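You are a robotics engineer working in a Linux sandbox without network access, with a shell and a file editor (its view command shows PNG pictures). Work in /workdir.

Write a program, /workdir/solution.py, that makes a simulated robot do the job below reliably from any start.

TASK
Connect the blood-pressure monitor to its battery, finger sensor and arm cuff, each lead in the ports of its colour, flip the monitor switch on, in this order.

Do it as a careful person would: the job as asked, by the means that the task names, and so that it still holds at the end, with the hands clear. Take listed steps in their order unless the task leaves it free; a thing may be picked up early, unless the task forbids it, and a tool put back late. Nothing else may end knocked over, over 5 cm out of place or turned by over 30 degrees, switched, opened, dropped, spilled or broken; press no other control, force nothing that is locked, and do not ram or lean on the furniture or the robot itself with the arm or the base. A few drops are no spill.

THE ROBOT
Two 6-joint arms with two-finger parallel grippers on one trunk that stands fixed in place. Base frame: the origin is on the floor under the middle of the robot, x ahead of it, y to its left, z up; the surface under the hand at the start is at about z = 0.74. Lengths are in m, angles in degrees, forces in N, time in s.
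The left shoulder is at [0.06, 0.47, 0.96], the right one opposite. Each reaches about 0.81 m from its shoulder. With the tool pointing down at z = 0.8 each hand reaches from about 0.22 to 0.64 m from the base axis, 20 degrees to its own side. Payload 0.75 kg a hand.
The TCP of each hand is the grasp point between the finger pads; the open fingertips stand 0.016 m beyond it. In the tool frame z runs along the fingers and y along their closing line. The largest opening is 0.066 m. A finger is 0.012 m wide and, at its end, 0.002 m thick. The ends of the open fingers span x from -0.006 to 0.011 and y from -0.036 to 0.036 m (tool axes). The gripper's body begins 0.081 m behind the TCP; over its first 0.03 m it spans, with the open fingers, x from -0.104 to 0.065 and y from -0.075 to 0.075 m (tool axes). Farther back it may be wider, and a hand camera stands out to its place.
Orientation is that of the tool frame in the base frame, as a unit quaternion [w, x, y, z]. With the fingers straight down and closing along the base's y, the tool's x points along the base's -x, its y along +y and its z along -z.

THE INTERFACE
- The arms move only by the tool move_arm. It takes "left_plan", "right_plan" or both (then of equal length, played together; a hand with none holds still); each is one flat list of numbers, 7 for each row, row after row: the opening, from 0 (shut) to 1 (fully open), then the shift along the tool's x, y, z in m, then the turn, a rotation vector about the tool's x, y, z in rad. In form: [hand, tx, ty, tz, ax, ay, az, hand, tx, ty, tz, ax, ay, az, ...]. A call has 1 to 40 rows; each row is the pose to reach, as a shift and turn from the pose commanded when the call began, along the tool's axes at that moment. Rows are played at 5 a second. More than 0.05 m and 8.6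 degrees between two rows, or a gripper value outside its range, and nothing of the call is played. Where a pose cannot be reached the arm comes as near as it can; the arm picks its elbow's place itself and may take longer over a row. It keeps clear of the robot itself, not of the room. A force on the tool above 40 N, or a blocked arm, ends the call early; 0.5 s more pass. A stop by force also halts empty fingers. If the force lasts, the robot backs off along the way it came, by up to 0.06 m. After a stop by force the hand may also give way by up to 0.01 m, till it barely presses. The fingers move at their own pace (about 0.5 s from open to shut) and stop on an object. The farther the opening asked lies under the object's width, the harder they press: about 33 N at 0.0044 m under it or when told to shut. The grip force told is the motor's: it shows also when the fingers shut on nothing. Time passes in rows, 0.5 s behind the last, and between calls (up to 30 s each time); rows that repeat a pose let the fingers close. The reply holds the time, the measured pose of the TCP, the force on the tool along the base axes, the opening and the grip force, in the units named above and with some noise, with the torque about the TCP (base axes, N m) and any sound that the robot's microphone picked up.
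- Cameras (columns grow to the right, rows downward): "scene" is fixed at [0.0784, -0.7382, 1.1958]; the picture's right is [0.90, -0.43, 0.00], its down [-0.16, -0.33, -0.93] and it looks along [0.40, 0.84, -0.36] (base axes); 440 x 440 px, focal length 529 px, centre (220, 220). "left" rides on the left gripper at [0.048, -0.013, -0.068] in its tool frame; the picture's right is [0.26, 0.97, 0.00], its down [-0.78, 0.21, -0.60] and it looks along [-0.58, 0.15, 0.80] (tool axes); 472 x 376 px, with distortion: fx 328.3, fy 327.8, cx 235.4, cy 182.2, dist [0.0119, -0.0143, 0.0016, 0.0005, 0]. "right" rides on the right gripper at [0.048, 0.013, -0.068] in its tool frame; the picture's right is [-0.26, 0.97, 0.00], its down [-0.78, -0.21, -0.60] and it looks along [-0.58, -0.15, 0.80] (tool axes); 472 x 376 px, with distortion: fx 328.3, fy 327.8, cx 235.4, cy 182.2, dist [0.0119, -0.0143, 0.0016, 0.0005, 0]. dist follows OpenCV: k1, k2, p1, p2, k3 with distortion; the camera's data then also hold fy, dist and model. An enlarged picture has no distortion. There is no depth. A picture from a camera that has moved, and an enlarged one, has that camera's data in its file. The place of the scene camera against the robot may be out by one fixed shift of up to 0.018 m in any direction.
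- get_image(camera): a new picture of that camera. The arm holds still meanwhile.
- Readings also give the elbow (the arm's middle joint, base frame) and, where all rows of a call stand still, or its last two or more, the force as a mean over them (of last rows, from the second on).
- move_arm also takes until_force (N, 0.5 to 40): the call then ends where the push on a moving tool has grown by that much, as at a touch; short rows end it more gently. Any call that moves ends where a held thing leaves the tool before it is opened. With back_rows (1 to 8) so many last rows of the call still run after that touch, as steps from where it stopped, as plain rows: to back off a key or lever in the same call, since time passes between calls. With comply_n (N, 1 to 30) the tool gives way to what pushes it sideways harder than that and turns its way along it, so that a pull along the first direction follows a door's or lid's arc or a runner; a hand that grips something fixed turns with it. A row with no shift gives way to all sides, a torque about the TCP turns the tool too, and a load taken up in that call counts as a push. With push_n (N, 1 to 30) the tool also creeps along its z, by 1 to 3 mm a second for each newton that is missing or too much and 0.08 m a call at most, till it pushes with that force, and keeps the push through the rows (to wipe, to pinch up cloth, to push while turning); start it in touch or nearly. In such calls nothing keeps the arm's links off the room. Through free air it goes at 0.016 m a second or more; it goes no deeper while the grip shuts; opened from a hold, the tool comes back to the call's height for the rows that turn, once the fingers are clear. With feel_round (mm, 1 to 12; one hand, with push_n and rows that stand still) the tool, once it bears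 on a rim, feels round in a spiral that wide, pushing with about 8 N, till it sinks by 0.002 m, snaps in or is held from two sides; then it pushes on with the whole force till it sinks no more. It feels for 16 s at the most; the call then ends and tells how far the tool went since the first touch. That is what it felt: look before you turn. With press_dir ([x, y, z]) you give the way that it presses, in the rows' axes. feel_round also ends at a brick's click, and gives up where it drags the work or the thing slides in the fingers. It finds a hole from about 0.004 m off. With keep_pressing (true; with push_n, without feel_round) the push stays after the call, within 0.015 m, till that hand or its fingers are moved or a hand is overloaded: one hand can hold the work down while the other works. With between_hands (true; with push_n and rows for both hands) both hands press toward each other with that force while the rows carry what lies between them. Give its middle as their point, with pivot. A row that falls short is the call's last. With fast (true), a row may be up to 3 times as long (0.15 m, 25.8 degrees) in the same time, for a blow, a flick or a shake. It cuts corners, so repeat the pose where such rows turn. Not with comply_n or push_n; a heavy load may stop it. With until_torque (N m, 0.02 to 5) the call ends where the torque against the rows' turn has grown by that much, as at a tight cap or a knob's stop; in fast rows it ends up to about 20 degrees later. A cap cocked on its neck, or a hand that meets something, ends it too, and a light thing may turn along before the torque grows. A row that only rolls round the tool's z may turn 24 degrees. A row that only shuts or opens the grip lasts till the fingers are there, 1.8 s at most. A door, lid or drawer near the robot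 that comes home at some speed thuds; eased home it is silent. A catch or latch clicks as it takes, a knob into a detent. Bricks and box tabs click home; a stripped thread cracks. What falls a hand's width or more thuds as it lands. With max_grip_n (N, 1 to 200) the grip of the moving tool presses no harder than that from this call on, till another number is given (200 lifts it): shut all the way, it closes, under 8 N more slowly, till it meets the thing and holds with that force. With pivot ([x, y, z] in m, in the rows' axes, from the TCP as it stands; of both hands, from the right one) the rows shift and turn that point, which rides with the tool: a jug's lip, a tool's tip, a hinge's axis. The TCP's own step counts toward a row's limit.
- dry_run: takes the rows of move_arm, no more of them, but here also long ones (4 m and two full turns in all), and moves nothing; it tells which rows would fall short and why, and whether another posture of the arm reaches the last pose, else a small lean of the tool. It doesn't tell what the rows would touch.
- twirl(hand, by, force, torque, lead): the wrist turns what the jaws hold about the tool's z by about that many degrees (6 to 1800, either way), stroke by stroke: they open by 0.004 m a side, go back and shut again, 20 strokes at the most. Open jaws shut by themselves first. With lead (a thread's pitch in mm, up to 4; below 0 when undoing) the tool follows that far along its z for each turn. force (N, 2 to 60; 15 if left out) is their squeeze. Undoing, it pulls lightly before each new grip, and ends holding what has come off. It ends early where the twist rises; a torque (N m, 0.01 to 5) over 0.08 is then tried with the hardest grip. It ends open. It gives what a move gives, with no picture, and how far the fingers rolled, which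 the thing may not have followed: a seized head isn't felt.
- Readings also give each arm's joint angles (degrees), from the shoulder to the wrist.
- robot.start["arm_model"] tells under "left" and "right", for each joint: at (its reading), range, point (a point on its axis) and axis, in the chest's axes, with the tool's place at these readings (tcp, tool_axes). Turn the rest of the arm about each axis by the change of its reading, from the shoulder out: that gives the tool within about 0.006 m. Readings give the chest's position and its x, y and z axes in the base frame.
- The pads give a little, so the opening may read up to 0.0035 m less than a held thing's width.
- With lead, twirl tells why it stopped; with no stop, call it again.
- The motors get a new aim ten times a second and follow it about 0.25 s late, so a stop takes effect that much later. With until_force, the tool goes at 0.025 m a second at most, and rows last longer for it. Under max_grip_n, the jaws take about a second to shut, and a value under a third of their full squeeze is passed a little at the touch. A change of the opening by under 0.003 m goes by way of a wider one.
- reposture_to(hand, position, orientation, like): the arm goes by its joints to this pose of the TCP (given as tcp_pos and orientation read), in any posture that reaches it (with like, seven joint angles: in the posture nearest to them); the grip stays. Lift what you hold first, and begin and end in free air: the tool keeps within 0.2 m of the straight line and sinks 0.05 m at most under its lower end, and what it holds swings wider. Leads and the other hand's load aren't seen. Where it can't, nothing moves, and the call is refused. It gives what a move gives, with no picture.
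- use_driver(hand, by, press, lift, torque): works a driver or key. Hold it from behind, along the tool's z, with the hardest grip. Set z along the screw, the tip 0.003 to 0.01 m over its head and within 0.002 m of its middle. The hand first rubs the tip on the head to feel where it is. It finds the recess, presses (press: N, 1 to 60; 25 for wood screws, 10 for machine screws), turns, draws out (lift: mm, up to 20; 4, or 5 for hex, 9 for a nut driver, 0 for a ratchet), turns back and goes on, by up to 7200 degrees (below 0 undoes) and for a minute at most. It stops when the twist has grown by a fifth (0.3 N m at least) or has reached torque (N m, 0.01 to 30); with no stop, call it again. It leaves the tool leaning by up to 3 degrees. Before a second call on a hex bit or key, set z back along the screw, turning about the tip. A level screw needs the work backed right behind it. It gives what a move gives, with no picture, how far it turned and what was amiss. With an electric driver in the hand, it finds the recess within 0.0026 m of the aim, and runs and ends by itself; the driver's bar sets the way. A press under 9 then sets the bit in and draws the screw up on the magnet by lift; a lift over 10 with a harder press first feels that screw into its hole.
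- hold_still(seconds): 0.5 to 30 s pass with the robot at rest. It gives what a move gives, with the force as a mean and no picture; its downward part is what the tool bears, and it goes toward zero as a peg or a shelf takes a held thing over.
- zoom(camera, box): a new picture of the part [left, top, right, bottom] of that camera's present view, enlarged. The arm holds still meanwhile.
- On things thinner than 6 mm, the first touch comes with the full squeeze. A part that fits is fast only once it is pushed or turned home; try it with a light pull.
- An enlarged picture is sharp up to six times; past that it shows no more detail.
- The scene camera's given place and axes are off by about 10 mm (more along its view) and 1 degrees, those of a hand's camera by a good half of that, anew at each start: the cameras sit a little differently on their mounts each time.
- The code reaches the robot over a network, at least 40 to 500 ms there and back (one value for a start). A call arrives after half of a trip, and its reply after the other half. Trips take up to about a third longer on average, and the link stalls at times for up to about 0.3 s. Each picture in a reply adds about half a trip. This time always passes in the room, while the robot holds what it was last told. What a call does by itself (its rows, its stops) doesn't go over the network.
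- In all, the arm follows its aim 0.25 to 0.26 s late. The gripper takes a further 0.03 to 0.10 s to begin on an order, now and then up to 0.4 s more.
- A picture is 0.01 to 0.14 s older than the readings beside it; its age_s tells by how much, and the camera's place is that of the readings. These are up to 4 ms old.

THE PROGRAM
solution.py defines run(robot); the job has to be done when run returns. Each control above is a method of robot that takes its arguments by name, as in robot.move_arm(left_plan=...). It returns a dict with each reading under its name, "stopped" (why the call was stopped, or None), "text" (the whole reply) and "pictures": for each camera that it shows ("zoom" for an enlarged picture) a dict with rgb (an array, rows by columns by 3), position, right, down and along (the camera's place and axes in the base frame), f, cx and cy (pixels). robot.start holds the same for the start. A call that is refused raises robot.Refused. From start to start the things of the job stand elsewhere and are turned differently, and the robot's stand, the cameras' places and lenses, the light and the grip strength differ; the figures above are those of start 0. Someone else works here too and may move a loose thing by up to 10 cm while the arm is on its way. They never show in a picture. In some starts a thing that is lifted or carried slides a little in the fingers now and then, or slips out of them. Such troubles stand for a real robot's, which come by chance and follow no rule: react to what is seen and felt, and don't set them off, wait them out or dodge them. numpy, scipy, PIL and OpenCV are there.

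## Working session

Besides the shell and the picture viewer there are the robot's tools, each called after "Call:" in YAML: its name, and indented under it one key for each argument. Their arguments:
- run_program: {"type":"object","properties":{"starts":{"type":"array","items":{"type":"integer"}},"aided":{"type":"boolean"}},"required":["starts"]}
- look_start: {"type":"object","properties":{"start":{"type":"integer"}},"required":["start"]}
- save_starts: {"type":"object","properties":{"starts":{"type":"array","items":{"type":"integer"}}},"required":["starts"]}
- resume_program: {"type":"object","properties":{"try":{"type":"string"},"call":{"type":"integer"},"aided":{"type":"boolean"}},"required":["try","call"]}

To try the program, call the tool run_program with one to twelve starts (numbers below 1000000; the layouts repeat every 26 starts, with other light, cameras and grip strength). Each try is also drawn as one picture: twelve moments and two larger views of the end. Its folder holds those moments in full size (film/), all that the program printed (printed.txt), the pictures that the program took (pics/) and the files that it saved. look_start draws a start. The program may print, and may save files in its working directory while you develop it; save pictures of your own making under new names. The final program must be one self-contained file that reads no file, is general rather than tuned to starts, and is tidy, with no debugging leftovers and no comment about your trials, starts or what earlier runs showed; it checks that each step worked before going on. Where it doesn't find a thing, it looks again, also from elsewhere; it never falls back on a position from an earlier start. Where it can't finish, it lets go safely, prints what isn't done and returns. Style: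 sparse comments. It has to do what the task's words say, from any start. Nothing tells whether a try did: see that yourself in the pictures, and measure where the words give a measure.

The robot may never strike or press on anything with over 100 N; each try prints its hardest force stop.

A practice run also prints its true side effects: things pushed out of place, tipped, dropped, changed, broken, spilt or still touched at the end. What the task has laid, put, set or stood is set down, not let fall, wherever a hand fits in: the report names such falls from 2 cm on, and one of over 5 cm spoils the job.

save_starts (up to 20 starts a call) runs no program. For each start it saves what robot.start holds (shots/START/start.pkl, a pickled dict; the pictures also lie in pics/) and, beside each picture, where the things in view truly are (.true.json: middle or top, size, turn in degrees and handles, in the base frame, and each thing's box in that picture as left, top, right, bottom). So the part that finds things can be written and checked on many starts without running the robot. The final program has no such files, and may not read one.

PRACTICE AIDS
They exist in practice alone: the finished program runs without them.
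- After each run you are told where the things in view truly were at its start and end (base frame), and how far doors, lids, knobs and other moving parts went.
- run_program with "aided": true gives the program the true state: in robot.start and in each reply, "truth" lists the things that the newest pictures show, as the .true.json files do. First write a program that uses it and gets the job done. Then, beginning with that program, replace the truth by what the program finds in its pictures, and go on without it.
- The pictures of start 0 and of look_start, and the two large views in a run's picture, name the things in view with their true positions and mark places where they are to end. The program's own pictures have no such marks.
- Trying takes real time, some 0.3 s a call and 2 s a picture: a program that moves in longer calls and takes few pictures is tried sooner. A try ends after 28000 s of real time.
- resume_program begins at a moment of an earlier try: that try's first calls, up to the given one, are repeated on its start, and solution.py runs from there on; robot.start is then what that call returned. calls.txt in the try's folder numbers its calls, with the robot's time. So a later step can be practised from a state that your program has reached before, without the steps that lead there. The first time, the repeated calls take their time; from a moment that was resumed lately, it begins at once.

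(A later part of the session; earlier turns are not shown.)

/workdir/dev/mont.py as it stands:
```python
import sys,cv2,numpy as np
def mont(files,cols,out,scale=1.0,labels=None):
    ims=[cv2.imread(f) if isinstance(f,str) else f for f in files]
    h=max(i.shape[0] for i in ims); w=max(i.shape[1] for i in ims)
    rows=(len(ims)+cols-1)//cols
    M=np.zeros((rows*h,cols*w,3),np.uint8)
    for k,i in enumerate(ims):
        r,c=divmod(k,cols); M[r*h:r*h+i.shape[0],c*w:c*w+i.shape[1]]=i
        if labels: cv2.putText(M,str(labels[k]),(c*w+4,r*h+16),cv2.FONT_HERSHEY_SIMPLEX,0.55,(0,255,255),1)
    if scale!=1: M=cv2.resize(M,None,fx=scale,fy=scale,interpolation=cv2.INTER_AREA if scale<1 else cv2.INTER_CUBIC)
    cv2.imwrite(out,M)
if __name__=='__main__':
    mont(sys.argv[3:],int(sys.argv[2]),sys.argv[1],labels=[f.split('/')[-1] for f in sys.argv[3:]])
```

```bash
cd /workdir; cat dev/lib_vision.py
```

```text
def sample(image, uv):
    return map_coordinates(image, [uv[..., 1], uv[..., 0]], order=1, mode="nearest")


def inside(view, uv, margin=3):
    h, w = view.rgb.shape[:2]
    return (uv[..., 0] > margin) & (uv[..., 0] < w - 1 - margin) & (uv[..., 1] > margin) & (uv[..., 1] < h - 1 - margin)


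def soften(r, strongly):
    """Residuals reshaped so that stray edges weigh little."""
    return np.sign(r) * np.sqrt(np.log1p(r * r) if strongly else 2 * np.hypot(1, r) - 2)


def falling_edges(image, uv, normals, span):
    """Where the image falls most steeply along each normal, and how steeply."""
    s = np.arange(-span, span + 0.01, 0.25)
    profiles = sample(image, uv[:, None] + normals[:, None] * s[None, :, None])
    slope = -4 * gaussian_filter1d(profiles, 3, axis=1, order=1, mode="nearest")
    best = (slope * (1 - 0.4 * (s / span) ** 2)).argmax(1)
    return uv + normals * s[best][:, None], slope[np.arange(len(uv)), best]


def outward(view, points, tangents, away):
    uv = view.pixels(points)
    t = unit(view.pixels(points + 1e-4 * tangents) - uv)
    n = np.c_[t[:, 1], -t[:, 0]]
    return uv, n * np.sign(((view.pixels(points + 1e-4 * away) - uv) * n).sum(1))[:, None]


def seek(view, image, hidden, outline, centre, reach):
    """The ray to an outline's middle, after shifting the outline to where it fits the picture best."""
    scale = view.f / np.linalg.norm(centre - view.p)
    uv, normals = outward(view, *outline)
    r = np.arange(-reach, reach + 1e-4, 0.0006)
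    shifts = np.stack(np.meshgrid(r, r), -1).reshape(-1, 1, 2)
    within, beyond = (uv + scale * (shifts + d * normals) for d in (-0.0009, 0.0009))
    seen = inside(view, beyond) & (sample(hidden, beyond) < 0.5) & (sample(hidden, within) < 0.5)
    step = np.tanh((sample(image, within) - sample(image, beyond)) / 0.3)
    best = ((step * seen).sum(1) / (seen.sum(1) + 0.2 * len(uv))).argmax()
    return unit(view.rays(view.pixels(centre) + scale * shifts[best])[0])


def finger_corners(gap, side):
    """Outline of a fingertip in the tool frame: outer edge, tip, inner edge."""
    c = np.array([[11.9, 8.2, 0.4], [8.8, 1.75, 15.4], [8.6, 0.0, 15.4], [-1.0, -0.1, 15.1], [-8.2, 1.9, -4.9]]) * 1e-3
    c[:, 1] = side * (c[:, 1] + gap / 2)
    return c


def finger_outline(gap):
    points, tangents, away = [], [], []
    for side in (-1, 1):
        c = finger_corners(gap, side)
        for a, b in ((c[0], c[1]), (c[2], c[3]), (c[3], c[4])):
            p = a + (b - a) * np.linspace(0.12, 0.88, 10)[:, None]
            points.append(p)
            tangents.append(np.tile(unit(b - a), (10, 1)))
            away.append(p - (c[0] + c[4]) / 2)
    return np.vstack(points), np.vstack(tangents), np.vstack(away)


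def fit_mount(view, gap):
    """The camera's true place on the gripper, from the fingertips in a view given in the tool frame."""
    grey = cv2.GaussianBlur(view.rgb.astype(np.float32).mean(2), (0, 0), 1.0)
    points, tangents, away = finger_outline(gap)
    _, normals = outward(view, points, tangents, away)
    r = np.arange(-0.021, 0.022, 0.0015)
    shifts = np.stack(np.meshgrid(r, r, r), -1).reshape(-1, 3)
    C = (points[::2] - shifts[:, None] - view.p) @ view.R
    uv = C[..., :2] / C[..., 2:] * view.f + view.K[:2, 2]
    log = np.log(grey + 10)
    contrast = np.clip(sample(log, uv + 4 * normals[::2]) - sample(log, uv - 4 * normals[::2]), -0.7, 0.7)
    x = np.r_[shifts[contrast.mean(1).argmax()], 0, 0, 0]

    def placed(x):
        return view.moved(rot(x[3:]), x[:3])

    for span in (8, 4, 3):
        uv, normals = outward(placed(x), points, tangents, away)
        edges, steep = falling_edges(-grey, uv, normals, span)
        ok = steep > 0.4 * np.median(steep)
        fit = least_squares(lambda x: np.r_[((placed(x).pixels(points) - edges) * normals).sum(1) * ok / 0.3,
                                            x[:3] / 0.007, x[3:] / 0.007], x, loss="soft_l1", x_scale=1e-3)
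        x = fit.x
    return placed(x), float(np.mean(ok & (np.abs(fit.fun[:len(ok)]) < 2)))


# Radius of the body, radius and length of the pin.
PLUGS = {"black": (0.007, 0.00275, 0.0095), "blue": (0.0065, 0.00175, 0.014), "orange": (0.0075, 0.0032, 0.030)}
HALF_BODY = 0.013


def tint(view, colour):
    """About 1 on the colour, about 0 on the bare table."""
    rgb = cv2.GaussianBlur(view.rgb.astype(np.float32), (0, 0), 0.7) / view.white
    r, g, b = rgb[..., 0], rgb[..., 1], rgb[..., 2]
    if colour == "blue":
        return (b - r) / (b + r + 0.15) / 0.6
    if colour == "orange":
        return (r - b) / (b + r + 0.15) / 0.7
    top = rgb.max(2)
    small = cv2.resize(top, None, fx=0.125, fy=0.125, interpolation=cv2.INTER_AREA)
    size = int(view.f / 200) * 2 + 5
    level = cv2.morphologyEx(small, cv2.MORPH_CLOSE, np.ones((size, size), np.uint8))
    level = cv2.resize(cv2.blur(level, (3, 3)), top.shape[::-1])
    return (1 - top / np.maximum(level, 0.4)) / 0.7 - np.clip(2 * (top - rgb.min(2)) / (top + 0.2) - 0.5, 0, 1)


def other_colours(view, colour):
    return np.any([tint(view, c) > 0.45 for c in ("blue", "orange") if c != colour], axis=0).astype(np.float32)


def covered(view, colour):
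    """Where the fingers or a lead of another colour hide the scene."""
    return np.maximum(view.finger_mask(), cv2.dilate(other_colours(view, colour), np.ones((3, 3), np.uint8)))


def across(axis):
    side = unit(np.cross(UP, axis))
    return side, np.cross(axis, side)


def plug_outline(view, colour, centre, axis):
    """Points on the silhouette of a plug's body, with tangents and outward directions."""
    radius = PLUGS[colour][0]
    eye = view.p - centre
    along = eye @ axis
    toward = unit(eye - along * axis)
    side = np.cross(axis, toward)
    graze = np.arccos(min(radius / np.linalg.norm(eye - along * axis), 0.99))
    points, tangents, away = [], [], []
    for sign in (-1, 1):
        out = np.cos(graze) * toward + sign * np.sin(graze) * side
        for s in np.linspace(-0.85, 0.85, 10) * HALF_BODY:
            points.append(centre + s * axis + radius * out)
            tangents.append(axis)
            away.append(out)
    for end in (-1, 1):
        faces_eye = end * along > HALF_BODY
        arc = np.linspace(graze + 0.1, 2 * np.pi - graze - 0.1, 14) if faces_eye else np.linspace(-graze + 0.1, graze - 0.1, 14)
        for a in arc:
            out = np.cos(a) * toward + np.sin(a) * side
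            if faces_eye and abs(np.sin(a)) * radius < (0.0045 if end < 0 else PLUGS[colour][1] + 0.0005):
                continue
            points.append(centre + end * HALF_BODY * axis + radius * out)
            tangents.append(np.cross(axis, out))
            away.append(end * axis)
    return np.array(points), np.array(tangents), np.array(away)


def fit_plug(view, colour, centre, axis):
    """Refine a plug's middle and axis on the edges of its body; also gives the share of edges that fit."""
    image, hidden = tint(view, colour), covered(view, colour)
    guess = centre
    for span in (0.004, 0.002, 0.001, 0.001):
        scale = view.f / np.linalg.norm(centre - view.p)
        points, tangents, away = plug_outline(view, colour, centre, axis)
        uv, normals = outward(view, points, tangents, away)
        edges, steep = falling_edges(image, uv, normals, max(span * scale, 2))
        seen = inside(view, uv) & (sample(hidden, uv) + sample(hidden, edges) < 0.5)
        ok = seen & (steep > 0.05) & (sample(image, edges - normals * max(2, 0.001 * scale)) > 0.55)
        if ok.sum() < 8:
            return centre, axis, 0.0
        turns, local = np.array(across(axis)), points - centre

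        def misfit(x):
            R = rot(x[3:] @ turns)
            off = ((view.pixels(centre + x[:3] + local @ R.T) - edges) * normals).sum(1)[ok]
            return np.r_[soften(off / max(0.0001 * scale, 0.3), False), (centre + x[:3] - guess) / 0.02,
                         (R @ axis)[2] / 0.05, x[4] / 0.3]

        fit = least_squares(misfit, np.zeros(5), x_scale=[1e-3] * 3 + [0.05] * 2, max_nfev=15)
        centre, axis = centre + fit.x[:3], rot(fit.x[3:] @ turns) @ axis
    return centre, axis, float((np.abs(fit.fun[:ok.sum()]) < soften(2.5, False)).sum() / max(seen.sum(), 0.6 * len(seen)))


def plug_template(colour):
    """Spots (along, sideways) round a lying plug, and the weight of its colour at each."""
    radius, _, pin = PLUGS[colour]
    body = [(s, t, 1 / 15) for s in np.linspace(-0.009, 0.009, 5) for t in (-0.004, 0, 0.004)]
    tail = [(s, 0, 0.12) for s in (-0.018, -0.023, -0.028, -0.033)]
    flank = [(s, t * (radius + 0.005), -0.1) for s in np.linspace(-0.012, 0.012, 4) for t in (-1, 1)]
    neck = [(s, t * 0.008, -0.08) for s in (-0.024, 0.022) for t in (-1, 1)]
    nose = [(s, 0, -0.12) for s in (0.024, 0.028, 0.032, 0.036)]
    return np.array(body + tail + flank + neck + nose)


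def find_plugs(view, colour, about=None):
    """Plugs lying on the table in a whole picture: (score, middle, axis), best first."""
    radius = PLUGS[colour][0]
    crossed = covered(view, colour) - view.finger_mask()
    image = np.clip(tint(view, colour) * 2 - 0.5, 0, 1) * (1 - covered(view, colour))
    thick = cv2.distanceTransform((image + crossed > 0.5).astype(np.uint8), cv2.DIST_L2, 5)
    v, u = np.nonzero((thick > 3) & (cv2.dilate(image, np.ones((5, 5), np.uint8)) > 0.5))
    if not len(u):
        return []
    spots = view.on_level(np.c_[u, v], TABLE + radius)
    size = thick[v, u] * ((spots - view.p) @ view.R[:, 2]) / view.f / radius
    spots = spots[(size > 0.6) & (size < 1.6) & (spots[:, 0] > 0.16) & (spots[:, 0] < 0.56) & (np.abs(spots[:, 1] - 0.02) < 0.41)]
    spots = np.unique(np.round(spots / 0.0015), axis=0) * 0.0015
    if not len(spots):
        return []
    template = plug_template(colour)
    yaws = np.radians(np.arange(0, 360, 7.5)) if about is None else about + np.radians(np.arange(-30, 31, 5))
    scores = []
    for yaw in yaws:
        offsets = template[:, :1] * heading(yaw) + template[:, 1:2] * heading(yaw + np.pi / 2)
        uv = view.pixels(spots[:, None] + offsets).reshape(len(spots), -1, 2)
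        scores.append(sample(image, uv) @ template[:, 2] + 0.6 * sample(crossed, uv) @ np.maximum(template[:, 2], 0))
    scores, found, tried, taken = np.array(scores), [], [], []
    for i in np.argsort(-scores.max(0)):
        score = float(scores[:, i].max())
        if score < 1.0 or len(tried) > 7:
            break
        if any(np.linalg.norm(spots[i] - c) < 0.012 for c in tried):
            continue
        tried.append(spots[i])
        centre, axis, share = fit_plug(view, colour, spots[i], heading(yaws[scores[:, i].argmax()]))
        if score + share > 2.05 and abs(centre[2] - TABLE) < 0.03 and all(np.linalg.norm(spots[i] - s) > 0.028 for s in taken):
            taken.append(spots[i])
            found.append((score + share, centre, axis))
    return sorted(found, key=lambda f: -f[0])


def edge_field(view, scale):
    """Edge directions as doubled angles, of size near 1 on the crest of any clear edge."""
    log = cv2.GaussianBlur(np.log(view.rgb.astype(np.float32) + 14), (0, 0), 0.00013 * scale)
    field = ((cv2.Sobel(log, -1, 1, 0) + 1j * cv2.Sobel(log, -1, 0, 1)) ** 2).sum(2)
    size, window = np.abs(field), 2 * int(0.0005 * scale) + 1
    return field / (cv2.dilate(size, np.ones((window, window))) + 4 * np.median(size))


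def crest(field, uv, normals):
    return (sample(field, uv) * (normals[..., 0] - 1j * normals[..., 1]) ** 2).real


def plug_edges(view, colour, centre, axis):
    """Points on a plug's rims and flanks as they show from behind, with tangents and outward directions."""
    radius, eye = PLUGS[colour][0], view.p - centre
    toward = unit(eye - (eye @ axis) * axis)
    graze = np.arccos(min(radius / (eye @ toward), 0.9))
    half = np.linspace(-1, 1, 16)
    # Angle round the axis, place along it and radius: front rim, rear rim, the sleeve's foot and its mouth, then flanks.
    arcs = [(graze * np.linspace(-1, 1, 24), HALF_BODY, radius), (2.3 * np.linspace(-1, 1, 32), -HALF_BODY, radius),
            (1.6 * half, -0.0148, 0.00415), (1.5 * half[::2] + 0.1, -0.025, 0.0029), (1.3 * half[::2] + 0.09, -0.0252, 0.00205)]
    lines = [(k * graze, 0.011 * half[::2], radius) for k in (-1, 1)]
    lines += [(k * 1.6, -0.021 + 0.0035 * half[::3], 0.0034 + 0.00042 * half[::3]) for k in (-1, 1)]
    a, s, r = np.hstack([np.broadcast_arrays(*part) for part in arcs + lines])[..., None]
    out = np.cos(a) * toward + np.sin(a) * np.cross(axis, toward)
    tangents = np.where(np.arange(len(a))[:, None] < 88, np.cross(axis, out), axis)
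    return centre + s * axis + r * out, tangents, out


def snap_plug(view, field, colour, centre, axis, guess, slack):
    """Draw a guess onto the nearest edges, held near the expected middle and axis; also gives how well it fits."""
    (c, n), (side, top), sight = guess, across(axis), unit(centre - view.p)
    scale, s = view.f / np.linalg.norm(centre - view.p), np.linspace(-1, 1, 21)
    known = block_diag([side, np.cross(sight, side), sight], np.eye(2)) / slack[:, None]
    for span in (0.0008, 0.0006, 0.0004, 0.0004, 0.0003):
        points, tangents, away = plug_edges(view, colour, c, n)
        uv, normals = outward(view, points, tangents, away)
        crests = crest(field, uv[:, None] + normals[:, None] * (s * span * scale)[:, None], normals[:, None])
        k = (crests * (1 - 0.4 * s ** 2)).argmax(1)
        weight = np.clip(crests[np.arange(len(k)), k], 0, 1) ** 0.5 * (np.abs(s[k]) < 1)
        moves = [*np.eye(3), np.cross(points - c, side), np.cross(top, points - c)]
        J = np.array([((view.pixels(points + 1e-4 * m) - uv) * normals).sum(1) for m in moves]).T / 1e-4 / scale
        x, back = np.zeros(5), known @ np.r_[centre - c, (axis - n) @ top, (axis - n) @ side]
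        for _ in range(5):
            w = weight / np.hypot(0.00012, J @ x - s[k] * span)
            x = np.linalg.lstsq(np.vstack([J * w[:, None], known]), np.r_[s[k] * span * w, back], rcond=None)[0]
        c, n = c + x[:3], rot(x[4] * top - x[3] * side) @ n
    return c, n, crest(field, *outward(view, *plug_edges(view, colour, c, n))).mean()


def fit_close(view, colour, centre, axis, reach):
    """Find a plug in an enlarged picture, within a reach sideways, upward, in distance, in pitch and in yaw."""
    distance = np.linalg.norm(centre - view.p)
    field, (side, top), sight = edge_field(view, view.f / distance), across(axis), unit(centre - view.p)
    blurred = np.pad(gaussian_filter(field, 0.0002 * view.f / distance), 300).astype(np.complex64)
    steps = (0.0004, 0.0004, 0.04 * distance, 0.025, 0.05)
    a, b, *others = (np.arange(-(r // step), r // step + 1) * step for r, step in zip(reach, steps))
    shifts = (a[:, None, None] * side + b[:, None] * unit(np.cross(sight, side))).reshape(-1, 3)

    def cells(uv):
        return np.round(uv).astype(int) @ [1, blurred.shape[1]]

    moves, guesses = cells(view.pixels(centre + shifts) - view.pixels(centre))[:, None], []
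    for farther, pitch, yaw in itertools.product(*others):
        c, n = centre + farther * sight, rot(yaw * top - pitch * side) @ axis
        uv, normals = outward(view, *plug_edges(view, colour, c, n))
        scores = (blurred.take(cells(uv + 300) + moves, mode="clip") * (normals @ [1, -1j]) ** 2).real.sum(1)
        guesses.append((scores.max(), c + shifts[scores.argmax()] * (1 + farther / distance), n))
    guesses.sort(key=lambda g: -g[0])
    return max((snap_plug(view, field, colour, centre, axis, g[1:], np.array(reach)) for g in guesses[:12]), key=lambda f: f[2])


RING = 0.014


def ring_tint(view, colour):
    if colour != "black":
        return tint(view, colour)
    return -np.log(cv2.GaussianBlur(view.rgb.astype(np.float32).max(2), (0, 0), 0.8) + 8)


def circle(centre, normal, radius, count=90):
    a = np.arange(count) * 2 * np.pi / count
    side, top = across(normal)
    out = np.cos(a)[:, None] * side + np.sin(a)[:, None] * top
    return centre + radius * out, np.cross(normal, out), out


def fit_ring(view, colour, centre, normal, spans=(0.004, 0.002, 0.001), turn_slack=0.3, slack=0.05, depth_slack=0.05):
    """Refine a port's middle and inward direction on the rim of its coloured ring."""
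    image, hidden = ring_tint(view, colour), covered(view, colour)
    centre0, normal0 = centre, normal
    for span in spans:
        scale = view.f / np.linalg.norm(centre - view.p)
        points, tangents, away = circle(centre, normal, RING)
        uv, normals = outward(view, points, tangents, away)
        edges, steep = falling_edges(image, uv, normals, max(span * scale, 2))
        ok = inside(view, uv) & (sample(hidden, uv) < 0.5) & (steep > 0.02)
        if ok.sum() < 15:
            return centre, normal, 0.0
        rays, turns = view.rays(edges[ok]), np.array(across(normal))

        def misfit(x):
            c, n = centre + x[:3], rot(x[3:] @ turns) @ normal
            hits = view.p + rays * ((c - view.p) @ n / (rays @ n))[:, None]
            off = np.linalg.norm(hits - c, axis=1) - RING
            return np.r_[soften(off / max(0.00005, 0.25 / scale), span <= 0.001), (c - centre0) / slack,
                         (c - centre0) @ normal0 / depth_slack, turns @ (n - normal0) / [turn_slack, min(turn_slack, 0.03)]]

        fit = least_squares(misfit, np.zeros(5), x_scale=[1e-3] * 3 + [0.05] * 2, max_nfev=25)
        centre, normal = centre + fit.x[:3], rot(fit.x[3:] @ turns) @ normal
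    return centre, normal, float((np.abs(fit.fun[:ok.sum()]) < soften(2.5, span <= 0.001)).sum() / len(ok))


def find_rings(view, colour, near, normal, reach):
    """Ports of a colour within reach of a guess, on an upright face: (share of rim seen, middle, inward)."""
    side, top = across(normal)
    a, b = np.meshgrid(np.arange(-reach - 0.025, reach + 0.025, 0.001), np.arange(-0.09, 0.09, 0.001))
    wall = near + a[..., None] * side + b[..., None] * top
    uv = view.pixels(wall).reshape(*a.shape, 2)
    seen = (inside(view, uv, 0) & (sample(view.finger_mask(), uv) < 0.5)).astype(np.float32)
    flat = sample(ring_tint(view, colour), uv).astype(np.float32)
    x, y = np.meshgrid(np.arange(-26, 27), np.arange(-26, 27))
    d, peaks = np.hypot(x, y), []

    def mean(kernel):
        kernel = kernel.astype(np.float32) / kernel.sum()
        share = cv2.filter2D(seen, -1, kernel, borderType=cv2.BORDER_CONSTANT)
        return np.where(share > 0.45, cv2.filter2D(flat * seen, -1, kernel, borderType=cv2.BORDER_CONSTANT)
                        / np.maximum(share, 0.1), np.nan)

    sectors = [np.abs(wrap(np.arctan2(y, x) - k * np.pi / 3)) < np.pi / 6 for k in range(6)]
    for r in (11, 12.5, 14, 16, 18):
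        steps = np.array([mean(s & (d > 0.55 * r) & (d < 0.9 * r)) - mean(s & (d > 1.1 * r) & (d < 1.35 * r))
                          for s in sectors])
        known = np.isfinite(steps).sum(0)
        score = np.nansum(np.clip(steps, -0.4, 0.4), 0) / np.maximum(known, 5)
        for i, j in zip(*np.nonzero((score > 0.15) & (score == cv2.dilate(score, np.ones((15, 15)))))):
            peaks.append((score[i, j], view.p + (wall[i, j] - view.p) * RING / (r * 0.001)))
    found, tried = [], []
    for _, guess in sorted(peaks, key=lambda p: -p[0]):
        if len(tried) > 7 or any(np.linalg.norm(unit(guess - view.p) - t) < 0.015 for t in tried):
            continue
        tried.append(unit(guess - view.p))
        centre, inward, share = fit_ring(view, colour, guess, normal, turn_slack=0.15)
        rim = view.pixels(circle(centre, inward, 1.25 * RING)[0])
        around = np.median([sample(view.rgb[..., k].astype(np.float32), rim) for k in range(3)], axis=1) / view.white
        plain = np.ptp(around) < 0.3 * around.max() and abs(centre[2] - near[2]) < 0.035
        if share > 0.5 and plain and all(np.linalg.norm(centre - c) > 0.03 for _, c, _ in found):
            found.append((share - 3 * abs(centre[2] - near[2]), centre, inward))
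    return sorted(found, key=lambda f: -f[0])


def refind_ring(view, colour, centre, normal, reach, **slacks):
    ray = seek(view, ring_tint(view, colour), covered(view, colour), circle(centre, normal, RING, 60), centre, reach)
    return fit_ring(view, colour, view.p + ray * ((centre - view.p) @ normal) / (ray @ normal), normal, **slacks)


ROCKER = np.array([0.0107, 0.016, 0.0036])


def blobs(mask):
    outlines = cv2.findContours(mask.astype(np.uint8), cv2.RETR_EXTERNAL, cv2.CHAIN_APPROX_NONE)[0]
    return [c[:, 0] for c in sorted(outlines, key=cv2.contourArea, reverse=True)]


def find_rocker(view, height, yaw):
    """The green rocker: the middle of its top, its axes, and how far along it the "I" lies."""
    rgb = cv2.GaussianBlur(view.rgb.astype(np.float32), (0, 0), 0.7) / view.white
    green = (rgb[..., 1] - rgb[..., [0, 2]].max(2)) / (rgb[..., 1] + 0.1)
    fits = (fit_rocker(view, green > least, height, yaw) for least in (0.2, 0.24, 0.28, 0.16))
    return next((f for f in fits if f), None)


def fit_rocker(view, green, height, yaw):
    outlines = blobs(green)
    if not outlines:
        return None
    uv = outlines[0].astype(float)
    if len(uv) < 50 or not inside(view, uv).all():
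        return None
    a = np.arange(36) * np.pi / 18
    ways = np.c_[np.cos(a), np.sin(a)]
    corners = np.array([[i, j, m] for i in (-1, 1) for j in (-1, 1) for m in (-1, 1)]) * (ROCKER - 0.0008)

    def axes(x):
        return rot(UP * x[3]) @ rot([x[4], x[5], 0])

    def misfit(x):
        extent = (view.pixels(x[:3] + corners @ axes(x).T) @ ways.T).max(0)
        off = (extent - (uv @ ways.T).max(0) - 0.5) * np.linalg.norm(x[:3] - view.p) / view.f + 0.0008
        return np.r_[off, 0.002 * x[5]]

    fit = least_squares(misfit, np.r_[view.on_level(uv.mean(0)[None], height)[0], yaw, 0, 0], x_scale=[1e-3] * 3 + [0.05] * 3)
    if np.std(fit.fun) > 0.0005:
        return None
    R = axes(fit.x)
    top = fit.x[:3] + ROCKER[2] * R[:, 2]
    face = cv2.erode(cv2.fillConvexPoly(np.zeros(green.shape, np.uint8), cv2.convexHull(outlines[0]), 1), np.ones((5, 5)))
    marks = [(view.on_level(m, top[2]) - top) @ R[:, 1] for m in blobs(face & (view.rgb[..., 0] > view.white[0]))[:2]]
    return top, R, min(marks, key=np.ptp).mean() if len(marks) == 2 else None
```

```bash
cd /workdir; cat dev/v3.py dev/top.py dev/util.py; sed -n '/== orange/,$p' runs/029_start0/notes.txt | grep -v "feed\|push\|track" | head -90
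```

```text
from off import *
ims=[];lab=[]
for a in sys.argv[3:]:
    run,I=a.split(':'); Z={i:v for i,n,kw,r,v in loadrec(run) if v}
    for i in eval('['+I+']'): ims.append(bright(Z[i])); lab.append(f'{run[9:]}:{i}')
mont(ims,int(sys.argv[1]),'m.png',float(sys.argv[2]),labels=lab)
"""top-down maps of lookout views: top.py cols RUN:calls ... ('all' = every look of a 'loose' note)"""
from off import *
import re
ims=[];lab=[]
X,Y=np.meshgrid(np.arange(0.58,0.14,-0.0015),np.arange(0.40,-0.42,-0.0015),indexing='ij')
P=np.stack([X,Y,0*X+0.745],-1)
for a in sys.argv[2:]:
    run,I=a.split(':'); Z={i:v for i,n,kw,r,v in loadrec(run) if v}
    if I=='all': I=','.join(l.split()[0] for l in open(f'/workdir/runs/{run}/notes.txt') if ' loose ' in l)
    for i in eval('['+I+']'):
        v=Z[max(k for k in Z if k<=i)]; uv=v.pixels(P).reshape(*X.shape,2).astype(np.float32); uv[((P-v.p)@v.R[:,2]<0.05)]=-9
        C=(P-v.p)@v.R; uv[np.hypot(C[...,0],C[...,1])>1.1*C[...,2]]=-9
        im=cv2.remap(bright(v),uv[...,0],uv[...,1],cv2.INTER_LINEAR)
        for x in(0.2,0.3,0.4,0.5):
            for y in np.arange(-0.4,0.41,0.1): cv2.drawMarker(im,(int((0.4-y)/0.0015),int((0.58-x)/0.0015)),(0,0,255) if abs(y)<0.01 else (0,160,0),0,5)
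        ims.append(im); lab.append(f'{run[9:]}:{i}')
mont(ims,int(sys.argv[1]),'m.png',labels=lab)
import json,glob,sys,numpy as np,cv2
sys.path.insert(0,'/workdir/dev')
from base import *
from mont import mont
from scipy.ndimage import map_coordinates, gaussian_filter1d
from scipy.optimize import least_squares
np.set_printoptions(precision=4,suppress=True,linewidth=170)
def load(f):
    d=json.load(open(f[:-4]+'.json')); d['rgb']=cv2.imread(f)[...,::-1].copy(); return Pic(d)
def ring_edge(pic,c,r0,n=180,span=0.3):
    im=cv2.GaussianBlur(pic.rgb.astype(np.float32),(0,0),1.0)
    a=np.arange(n)*2*np.pi/n; rs=np.arange(r0*(1-span),r0*(1+span),0.25)
    U=c[0]+np.cos(a)[:,None]*rs; V=c[1]+np.sin(a)[:,None]*rs
    P=np.stack([map_coordinates(im[...,k],[V,U],order=1,mode='nearest') for k in range(3)],-1)
    g=np.linalg.norm(gaussian_filter1d(P,4,axis=1,order=1),axis=-1)
    i=g.argmax(1); r=rs[i]
    return np.c_[c[0]+np.cos(a)*r,c[1]+np.sin(a)*r]
def circle_pose(pic,pts,n0,rad=0.013,asp=1.0):
    d=pic.crays(pts); m=d.mean(0); z=rad/np.linalg.norm(d-m,axis=1).mean()
    def un(x):
        return m*z+x[:3]*1e-3, Rot.from_rotvec(np.cross(n0,[0,0,1])*0+[x[3],x[4],0]).apply(n0)
    def res(x):
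        c,n=un(x); P=d*((c@n)/(d@n))[:,None]
        return (np.linalg.norm(P-c,axis=1)-rad)*1e3
    r=least_squares(res,np.zeros(5),loss='soft_l1',f_scale=0.05)
    return (*un(r.x),np.std(r.fun))
362 == orange
367 loose orange 0.02 ([438, 90, 747], -7) ([408, -51, 747], -41)
367 cover 0.0
372 port [536.3  61.9 789.1] [57.3 -0.2  1. ] 1.0
375 port [537.3  61.8 789.2] [57.3 -0.2  1. ] 1.0
377 plugs ([437, 63, 745], -11)
379 plugs ([438, 64, 745], -11)
380 plug [-8.3 -1.1 94. ] [-40.4   0.1  40.6] 68 [-4.5 11.1  5. ]
383 plug [10.4  0.3 31.9] [-40.7   0.   40.3] 63 [-6.3 10.7  6.1]
386 plug [ 4.3  0.1 11.1] [-40.6  -0.1  40.4] 62 [-7.2 11.7  6.7]
386 lying [ 4.3  0.  11.1] 44.9 0
389 held [  4.7   0.2 -10.8] 44.5 48 0.0 13.9
391 held [  4.8   0.2 -10.9] 44.5 50 0.0 13.9
393 held [  4.7   0.1 -10.8] 44.5 48 0.0 13.9
393 aim -33.3 [ 0.   3.1 -0.8]
395 held [  4.9   0.2 -10.9] 44.3 48 0.0 13.8
395 aim -22.1 [ 0.  -0.1 -1.1]
400 held [  4.9   0.2 -10.8] 44.2 49 0.0 13.8
404 held [  4.8   0.1 -10.8] 44.2 49 0.0 13.8
408 held [  4.7   0.1 -10.8] 44.3 49 0.0 13.8
431 == orange
436 loose orange -0.05 ([393, -50, 747], -41)
436 cover 0.0
441 port [ 526.6 -290.9  787.4] [57.3 -1.5  0.6] 1.0
444 port [ 526.2 -291.6  786.2] [57.3 -1.4  0.4] 1.0
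446 plugs ([400, -82, 741], -44)
447 plug [-16.6 -20.4 106.8] [-38.5 -16.8  39. ] 69 [ -5.3 -20.9   3.3]
450 plug [12.8  1.9 31.1] [-39.6   0.1  41.4] 63 [ -9.5 -21.4   6. ]
454 plug [ 4.   1.2 11.9] [-40.6  -0.2  40.4] 65 [-11.4 -22.3   7.2]
454 lying [ 4.   0.  11.9] 44.9 0
457 held [  5.3  -0.  -10.8] 43.2 53 0.0 13.3
461 held [  5.4   0.  -10.8] 43.0 36 0.35 13.4
461 MISS orange
470 FAILED orange plug not clear in the fingers
470 == orange
474 loose orange -0.05 ([394, -54, 747], -35)
474 cover 0.01
479 port [ 526.2 -291.5  786.2] [57.3 -1.4  0.5] 1.0
481 plugs ([407, -88, 742], -35)
483 plugs ([401, -85, 742], -38)
484 plug [-3.2  2.6 87.3] [-39.6  -2.8  41.4] 46 [ -7.6 -21.    4.6]
487 plug [10.1  2.3 28.6] [-39.4   0.   41.6] 58 [ -8.3 -18.8   5.9]
491 plug [ 5.7  3.5 10.3] [-41.    0.3  40. ] 55 [ -5.7 -15.7   7.6]
494 plug [ 4.5  0.4 11.5] [-41.1  -0.   39.9] 58 [-10.  -18.5   8.1]
494 lying [ 4.5  0.  11.5] 44.1 0
497 held [  4.5  -0.1 -11.2] 46.8 41 0.22 13.7
503 FAILED orange plug not clear in the fingers
503 == orange
507 loose orange -0.05 ([396, -53, 747], -34)
507 cover 0.01
512 port [ 526.2 -291.6  786.2] [57.3 -1.4  0.5] 1.0
514 plugs ([409, -87, 742], -34)
516 plugs ([404, -85, 742], -37)
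517 plug [-1.9  4.9 87.8] [-39.5  -2.3  41.4] 47 [ -6.7 -19.9   3.9]
520 plug [ 8.5  2.1 30.7] [-39.8  -0.2  41.2] 60 [ -7.3 -17.5   6.4]
524 plug [ 2.5  2.1 13.5] [-40.9   1.1  40.1] 56 [-11.2 -21.7  10.8]
527 plug [ 2.6  0.3 13.3] [-41.    1.4  40. ] 57 [-13.1 -14.9  10.3]
530 plug [ 3.   0.1 12.9] [-41.    1.5  40. ] 57 [-6.1  7.2  9.5]
530 lying [ 3.   0.  12.9] 44.2 0
533 held [  5.5  -0.1 -10.7] 43.7 45 0.24 13.8
539 FAILED orange plug not clear in the fingers
539 == orange
543 loose orange -0.05 ([402, -57, 747], -36)
543 cover 0.0
548 port [ 526.  -291.5  786.2] [57.3 -1.3  0.4] 1.0
550 plugs ([412, -89, 741], -38)
551 plug [-22.8 -20.6 104.8] [-38.1 -17.1  39.3] 52 [ -4.5 -17.7   4.6]
554 plug [11.5  2.8 29.9] [-39.4  -0.4  41.6] 56 [ -9.6 -18.4   6.5]
558 plug [6.6 0.6 9.4] [-40.4  -1.   40.6] 63 [12.4 17.4 -1.6]
561 plug [ 4.3  0.7 11.4] [-40.3  -1.4  40.7] 64 [ -8.9 -10.1   4.7]
561 lying [ 4.3  0.  11.4] 45.3 0
564 held [  0.1   0.1 -10.1] 45.0 52 0.0 13.7
568 held [  0.3  -0.  -10.1] 45.0 50 0.0 13.6
570 held [  0.4  -0.  -10.1] 44.8 50 0.0 13.6
570 aim -31.9 [-0.  -0.9  0.7]
572 held [  0.5  -0.  -10.1] 44.9 50 0.0 13.6
572 aim -20.6 [-0.  -1.  -0.3]
577 held [-0.5  0.1 -9.9] 44.0 49 0.0 13.6
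581 held [-0.5  0.1 -9.9] 43.9 52 0.0 13.6
586 held [-0.4  0.  -9.9] 43.9 49 0.0 13.6
615 rocker (array([574.6, -12.9, 921.7]), array([ 2. , -8.4, 56.6]), np.float64(-0.006137982528263468))
618 rocker (array([573.6, -13.5, 921.9]), array([ 2.4, -8.6, 56.6]), np.float64(-0.006085031167855952))
622   press [ 0.4  1.7 -0.4] [4.1 2.9 9.4] heard: click
626 rocker (array([574.4, -15.4, 922. ]), array([ 0.4, 10.5, 56.3]), np.float64(-0.010367253433729864))
626 taken ALL
```

```bash
cd /workdir; python3 dev/v3.py 3 0.9 029_start0:457,461,497,533 ; cp dev/m.png dev/m1.png; python3 dev/top.py 2 029_start0:all; cp dev/m.png dev/m2.png
```

```text
(no output)
```

View /workdir/dev/m1.png

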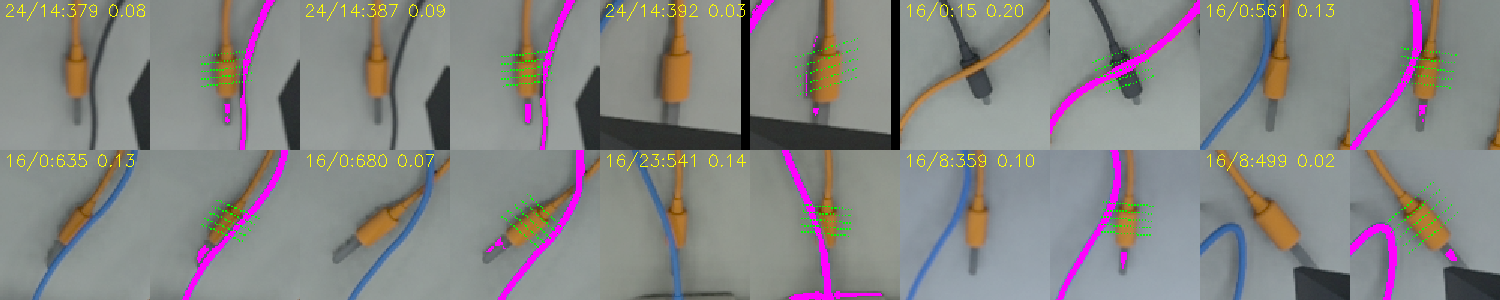

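View /workdir/dev/m2.png

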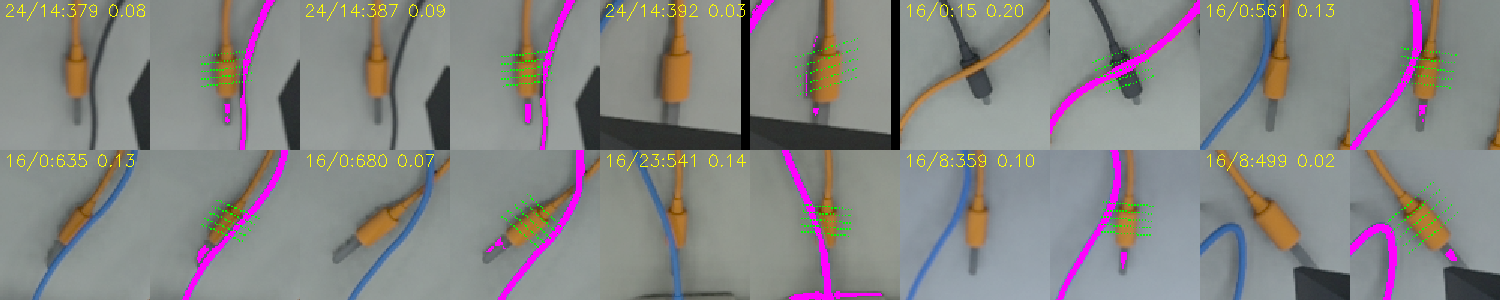

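```bash
cd /workdir/dev; rm -f ../m.png; python3 v3.py 4 0.75 029_start0:446,447,450,454,457,461,497,533 ; cp m.png m1.png; python3 top.py 3 029_start0:all; cp m.png m2.png
```

```text
(no output)
```

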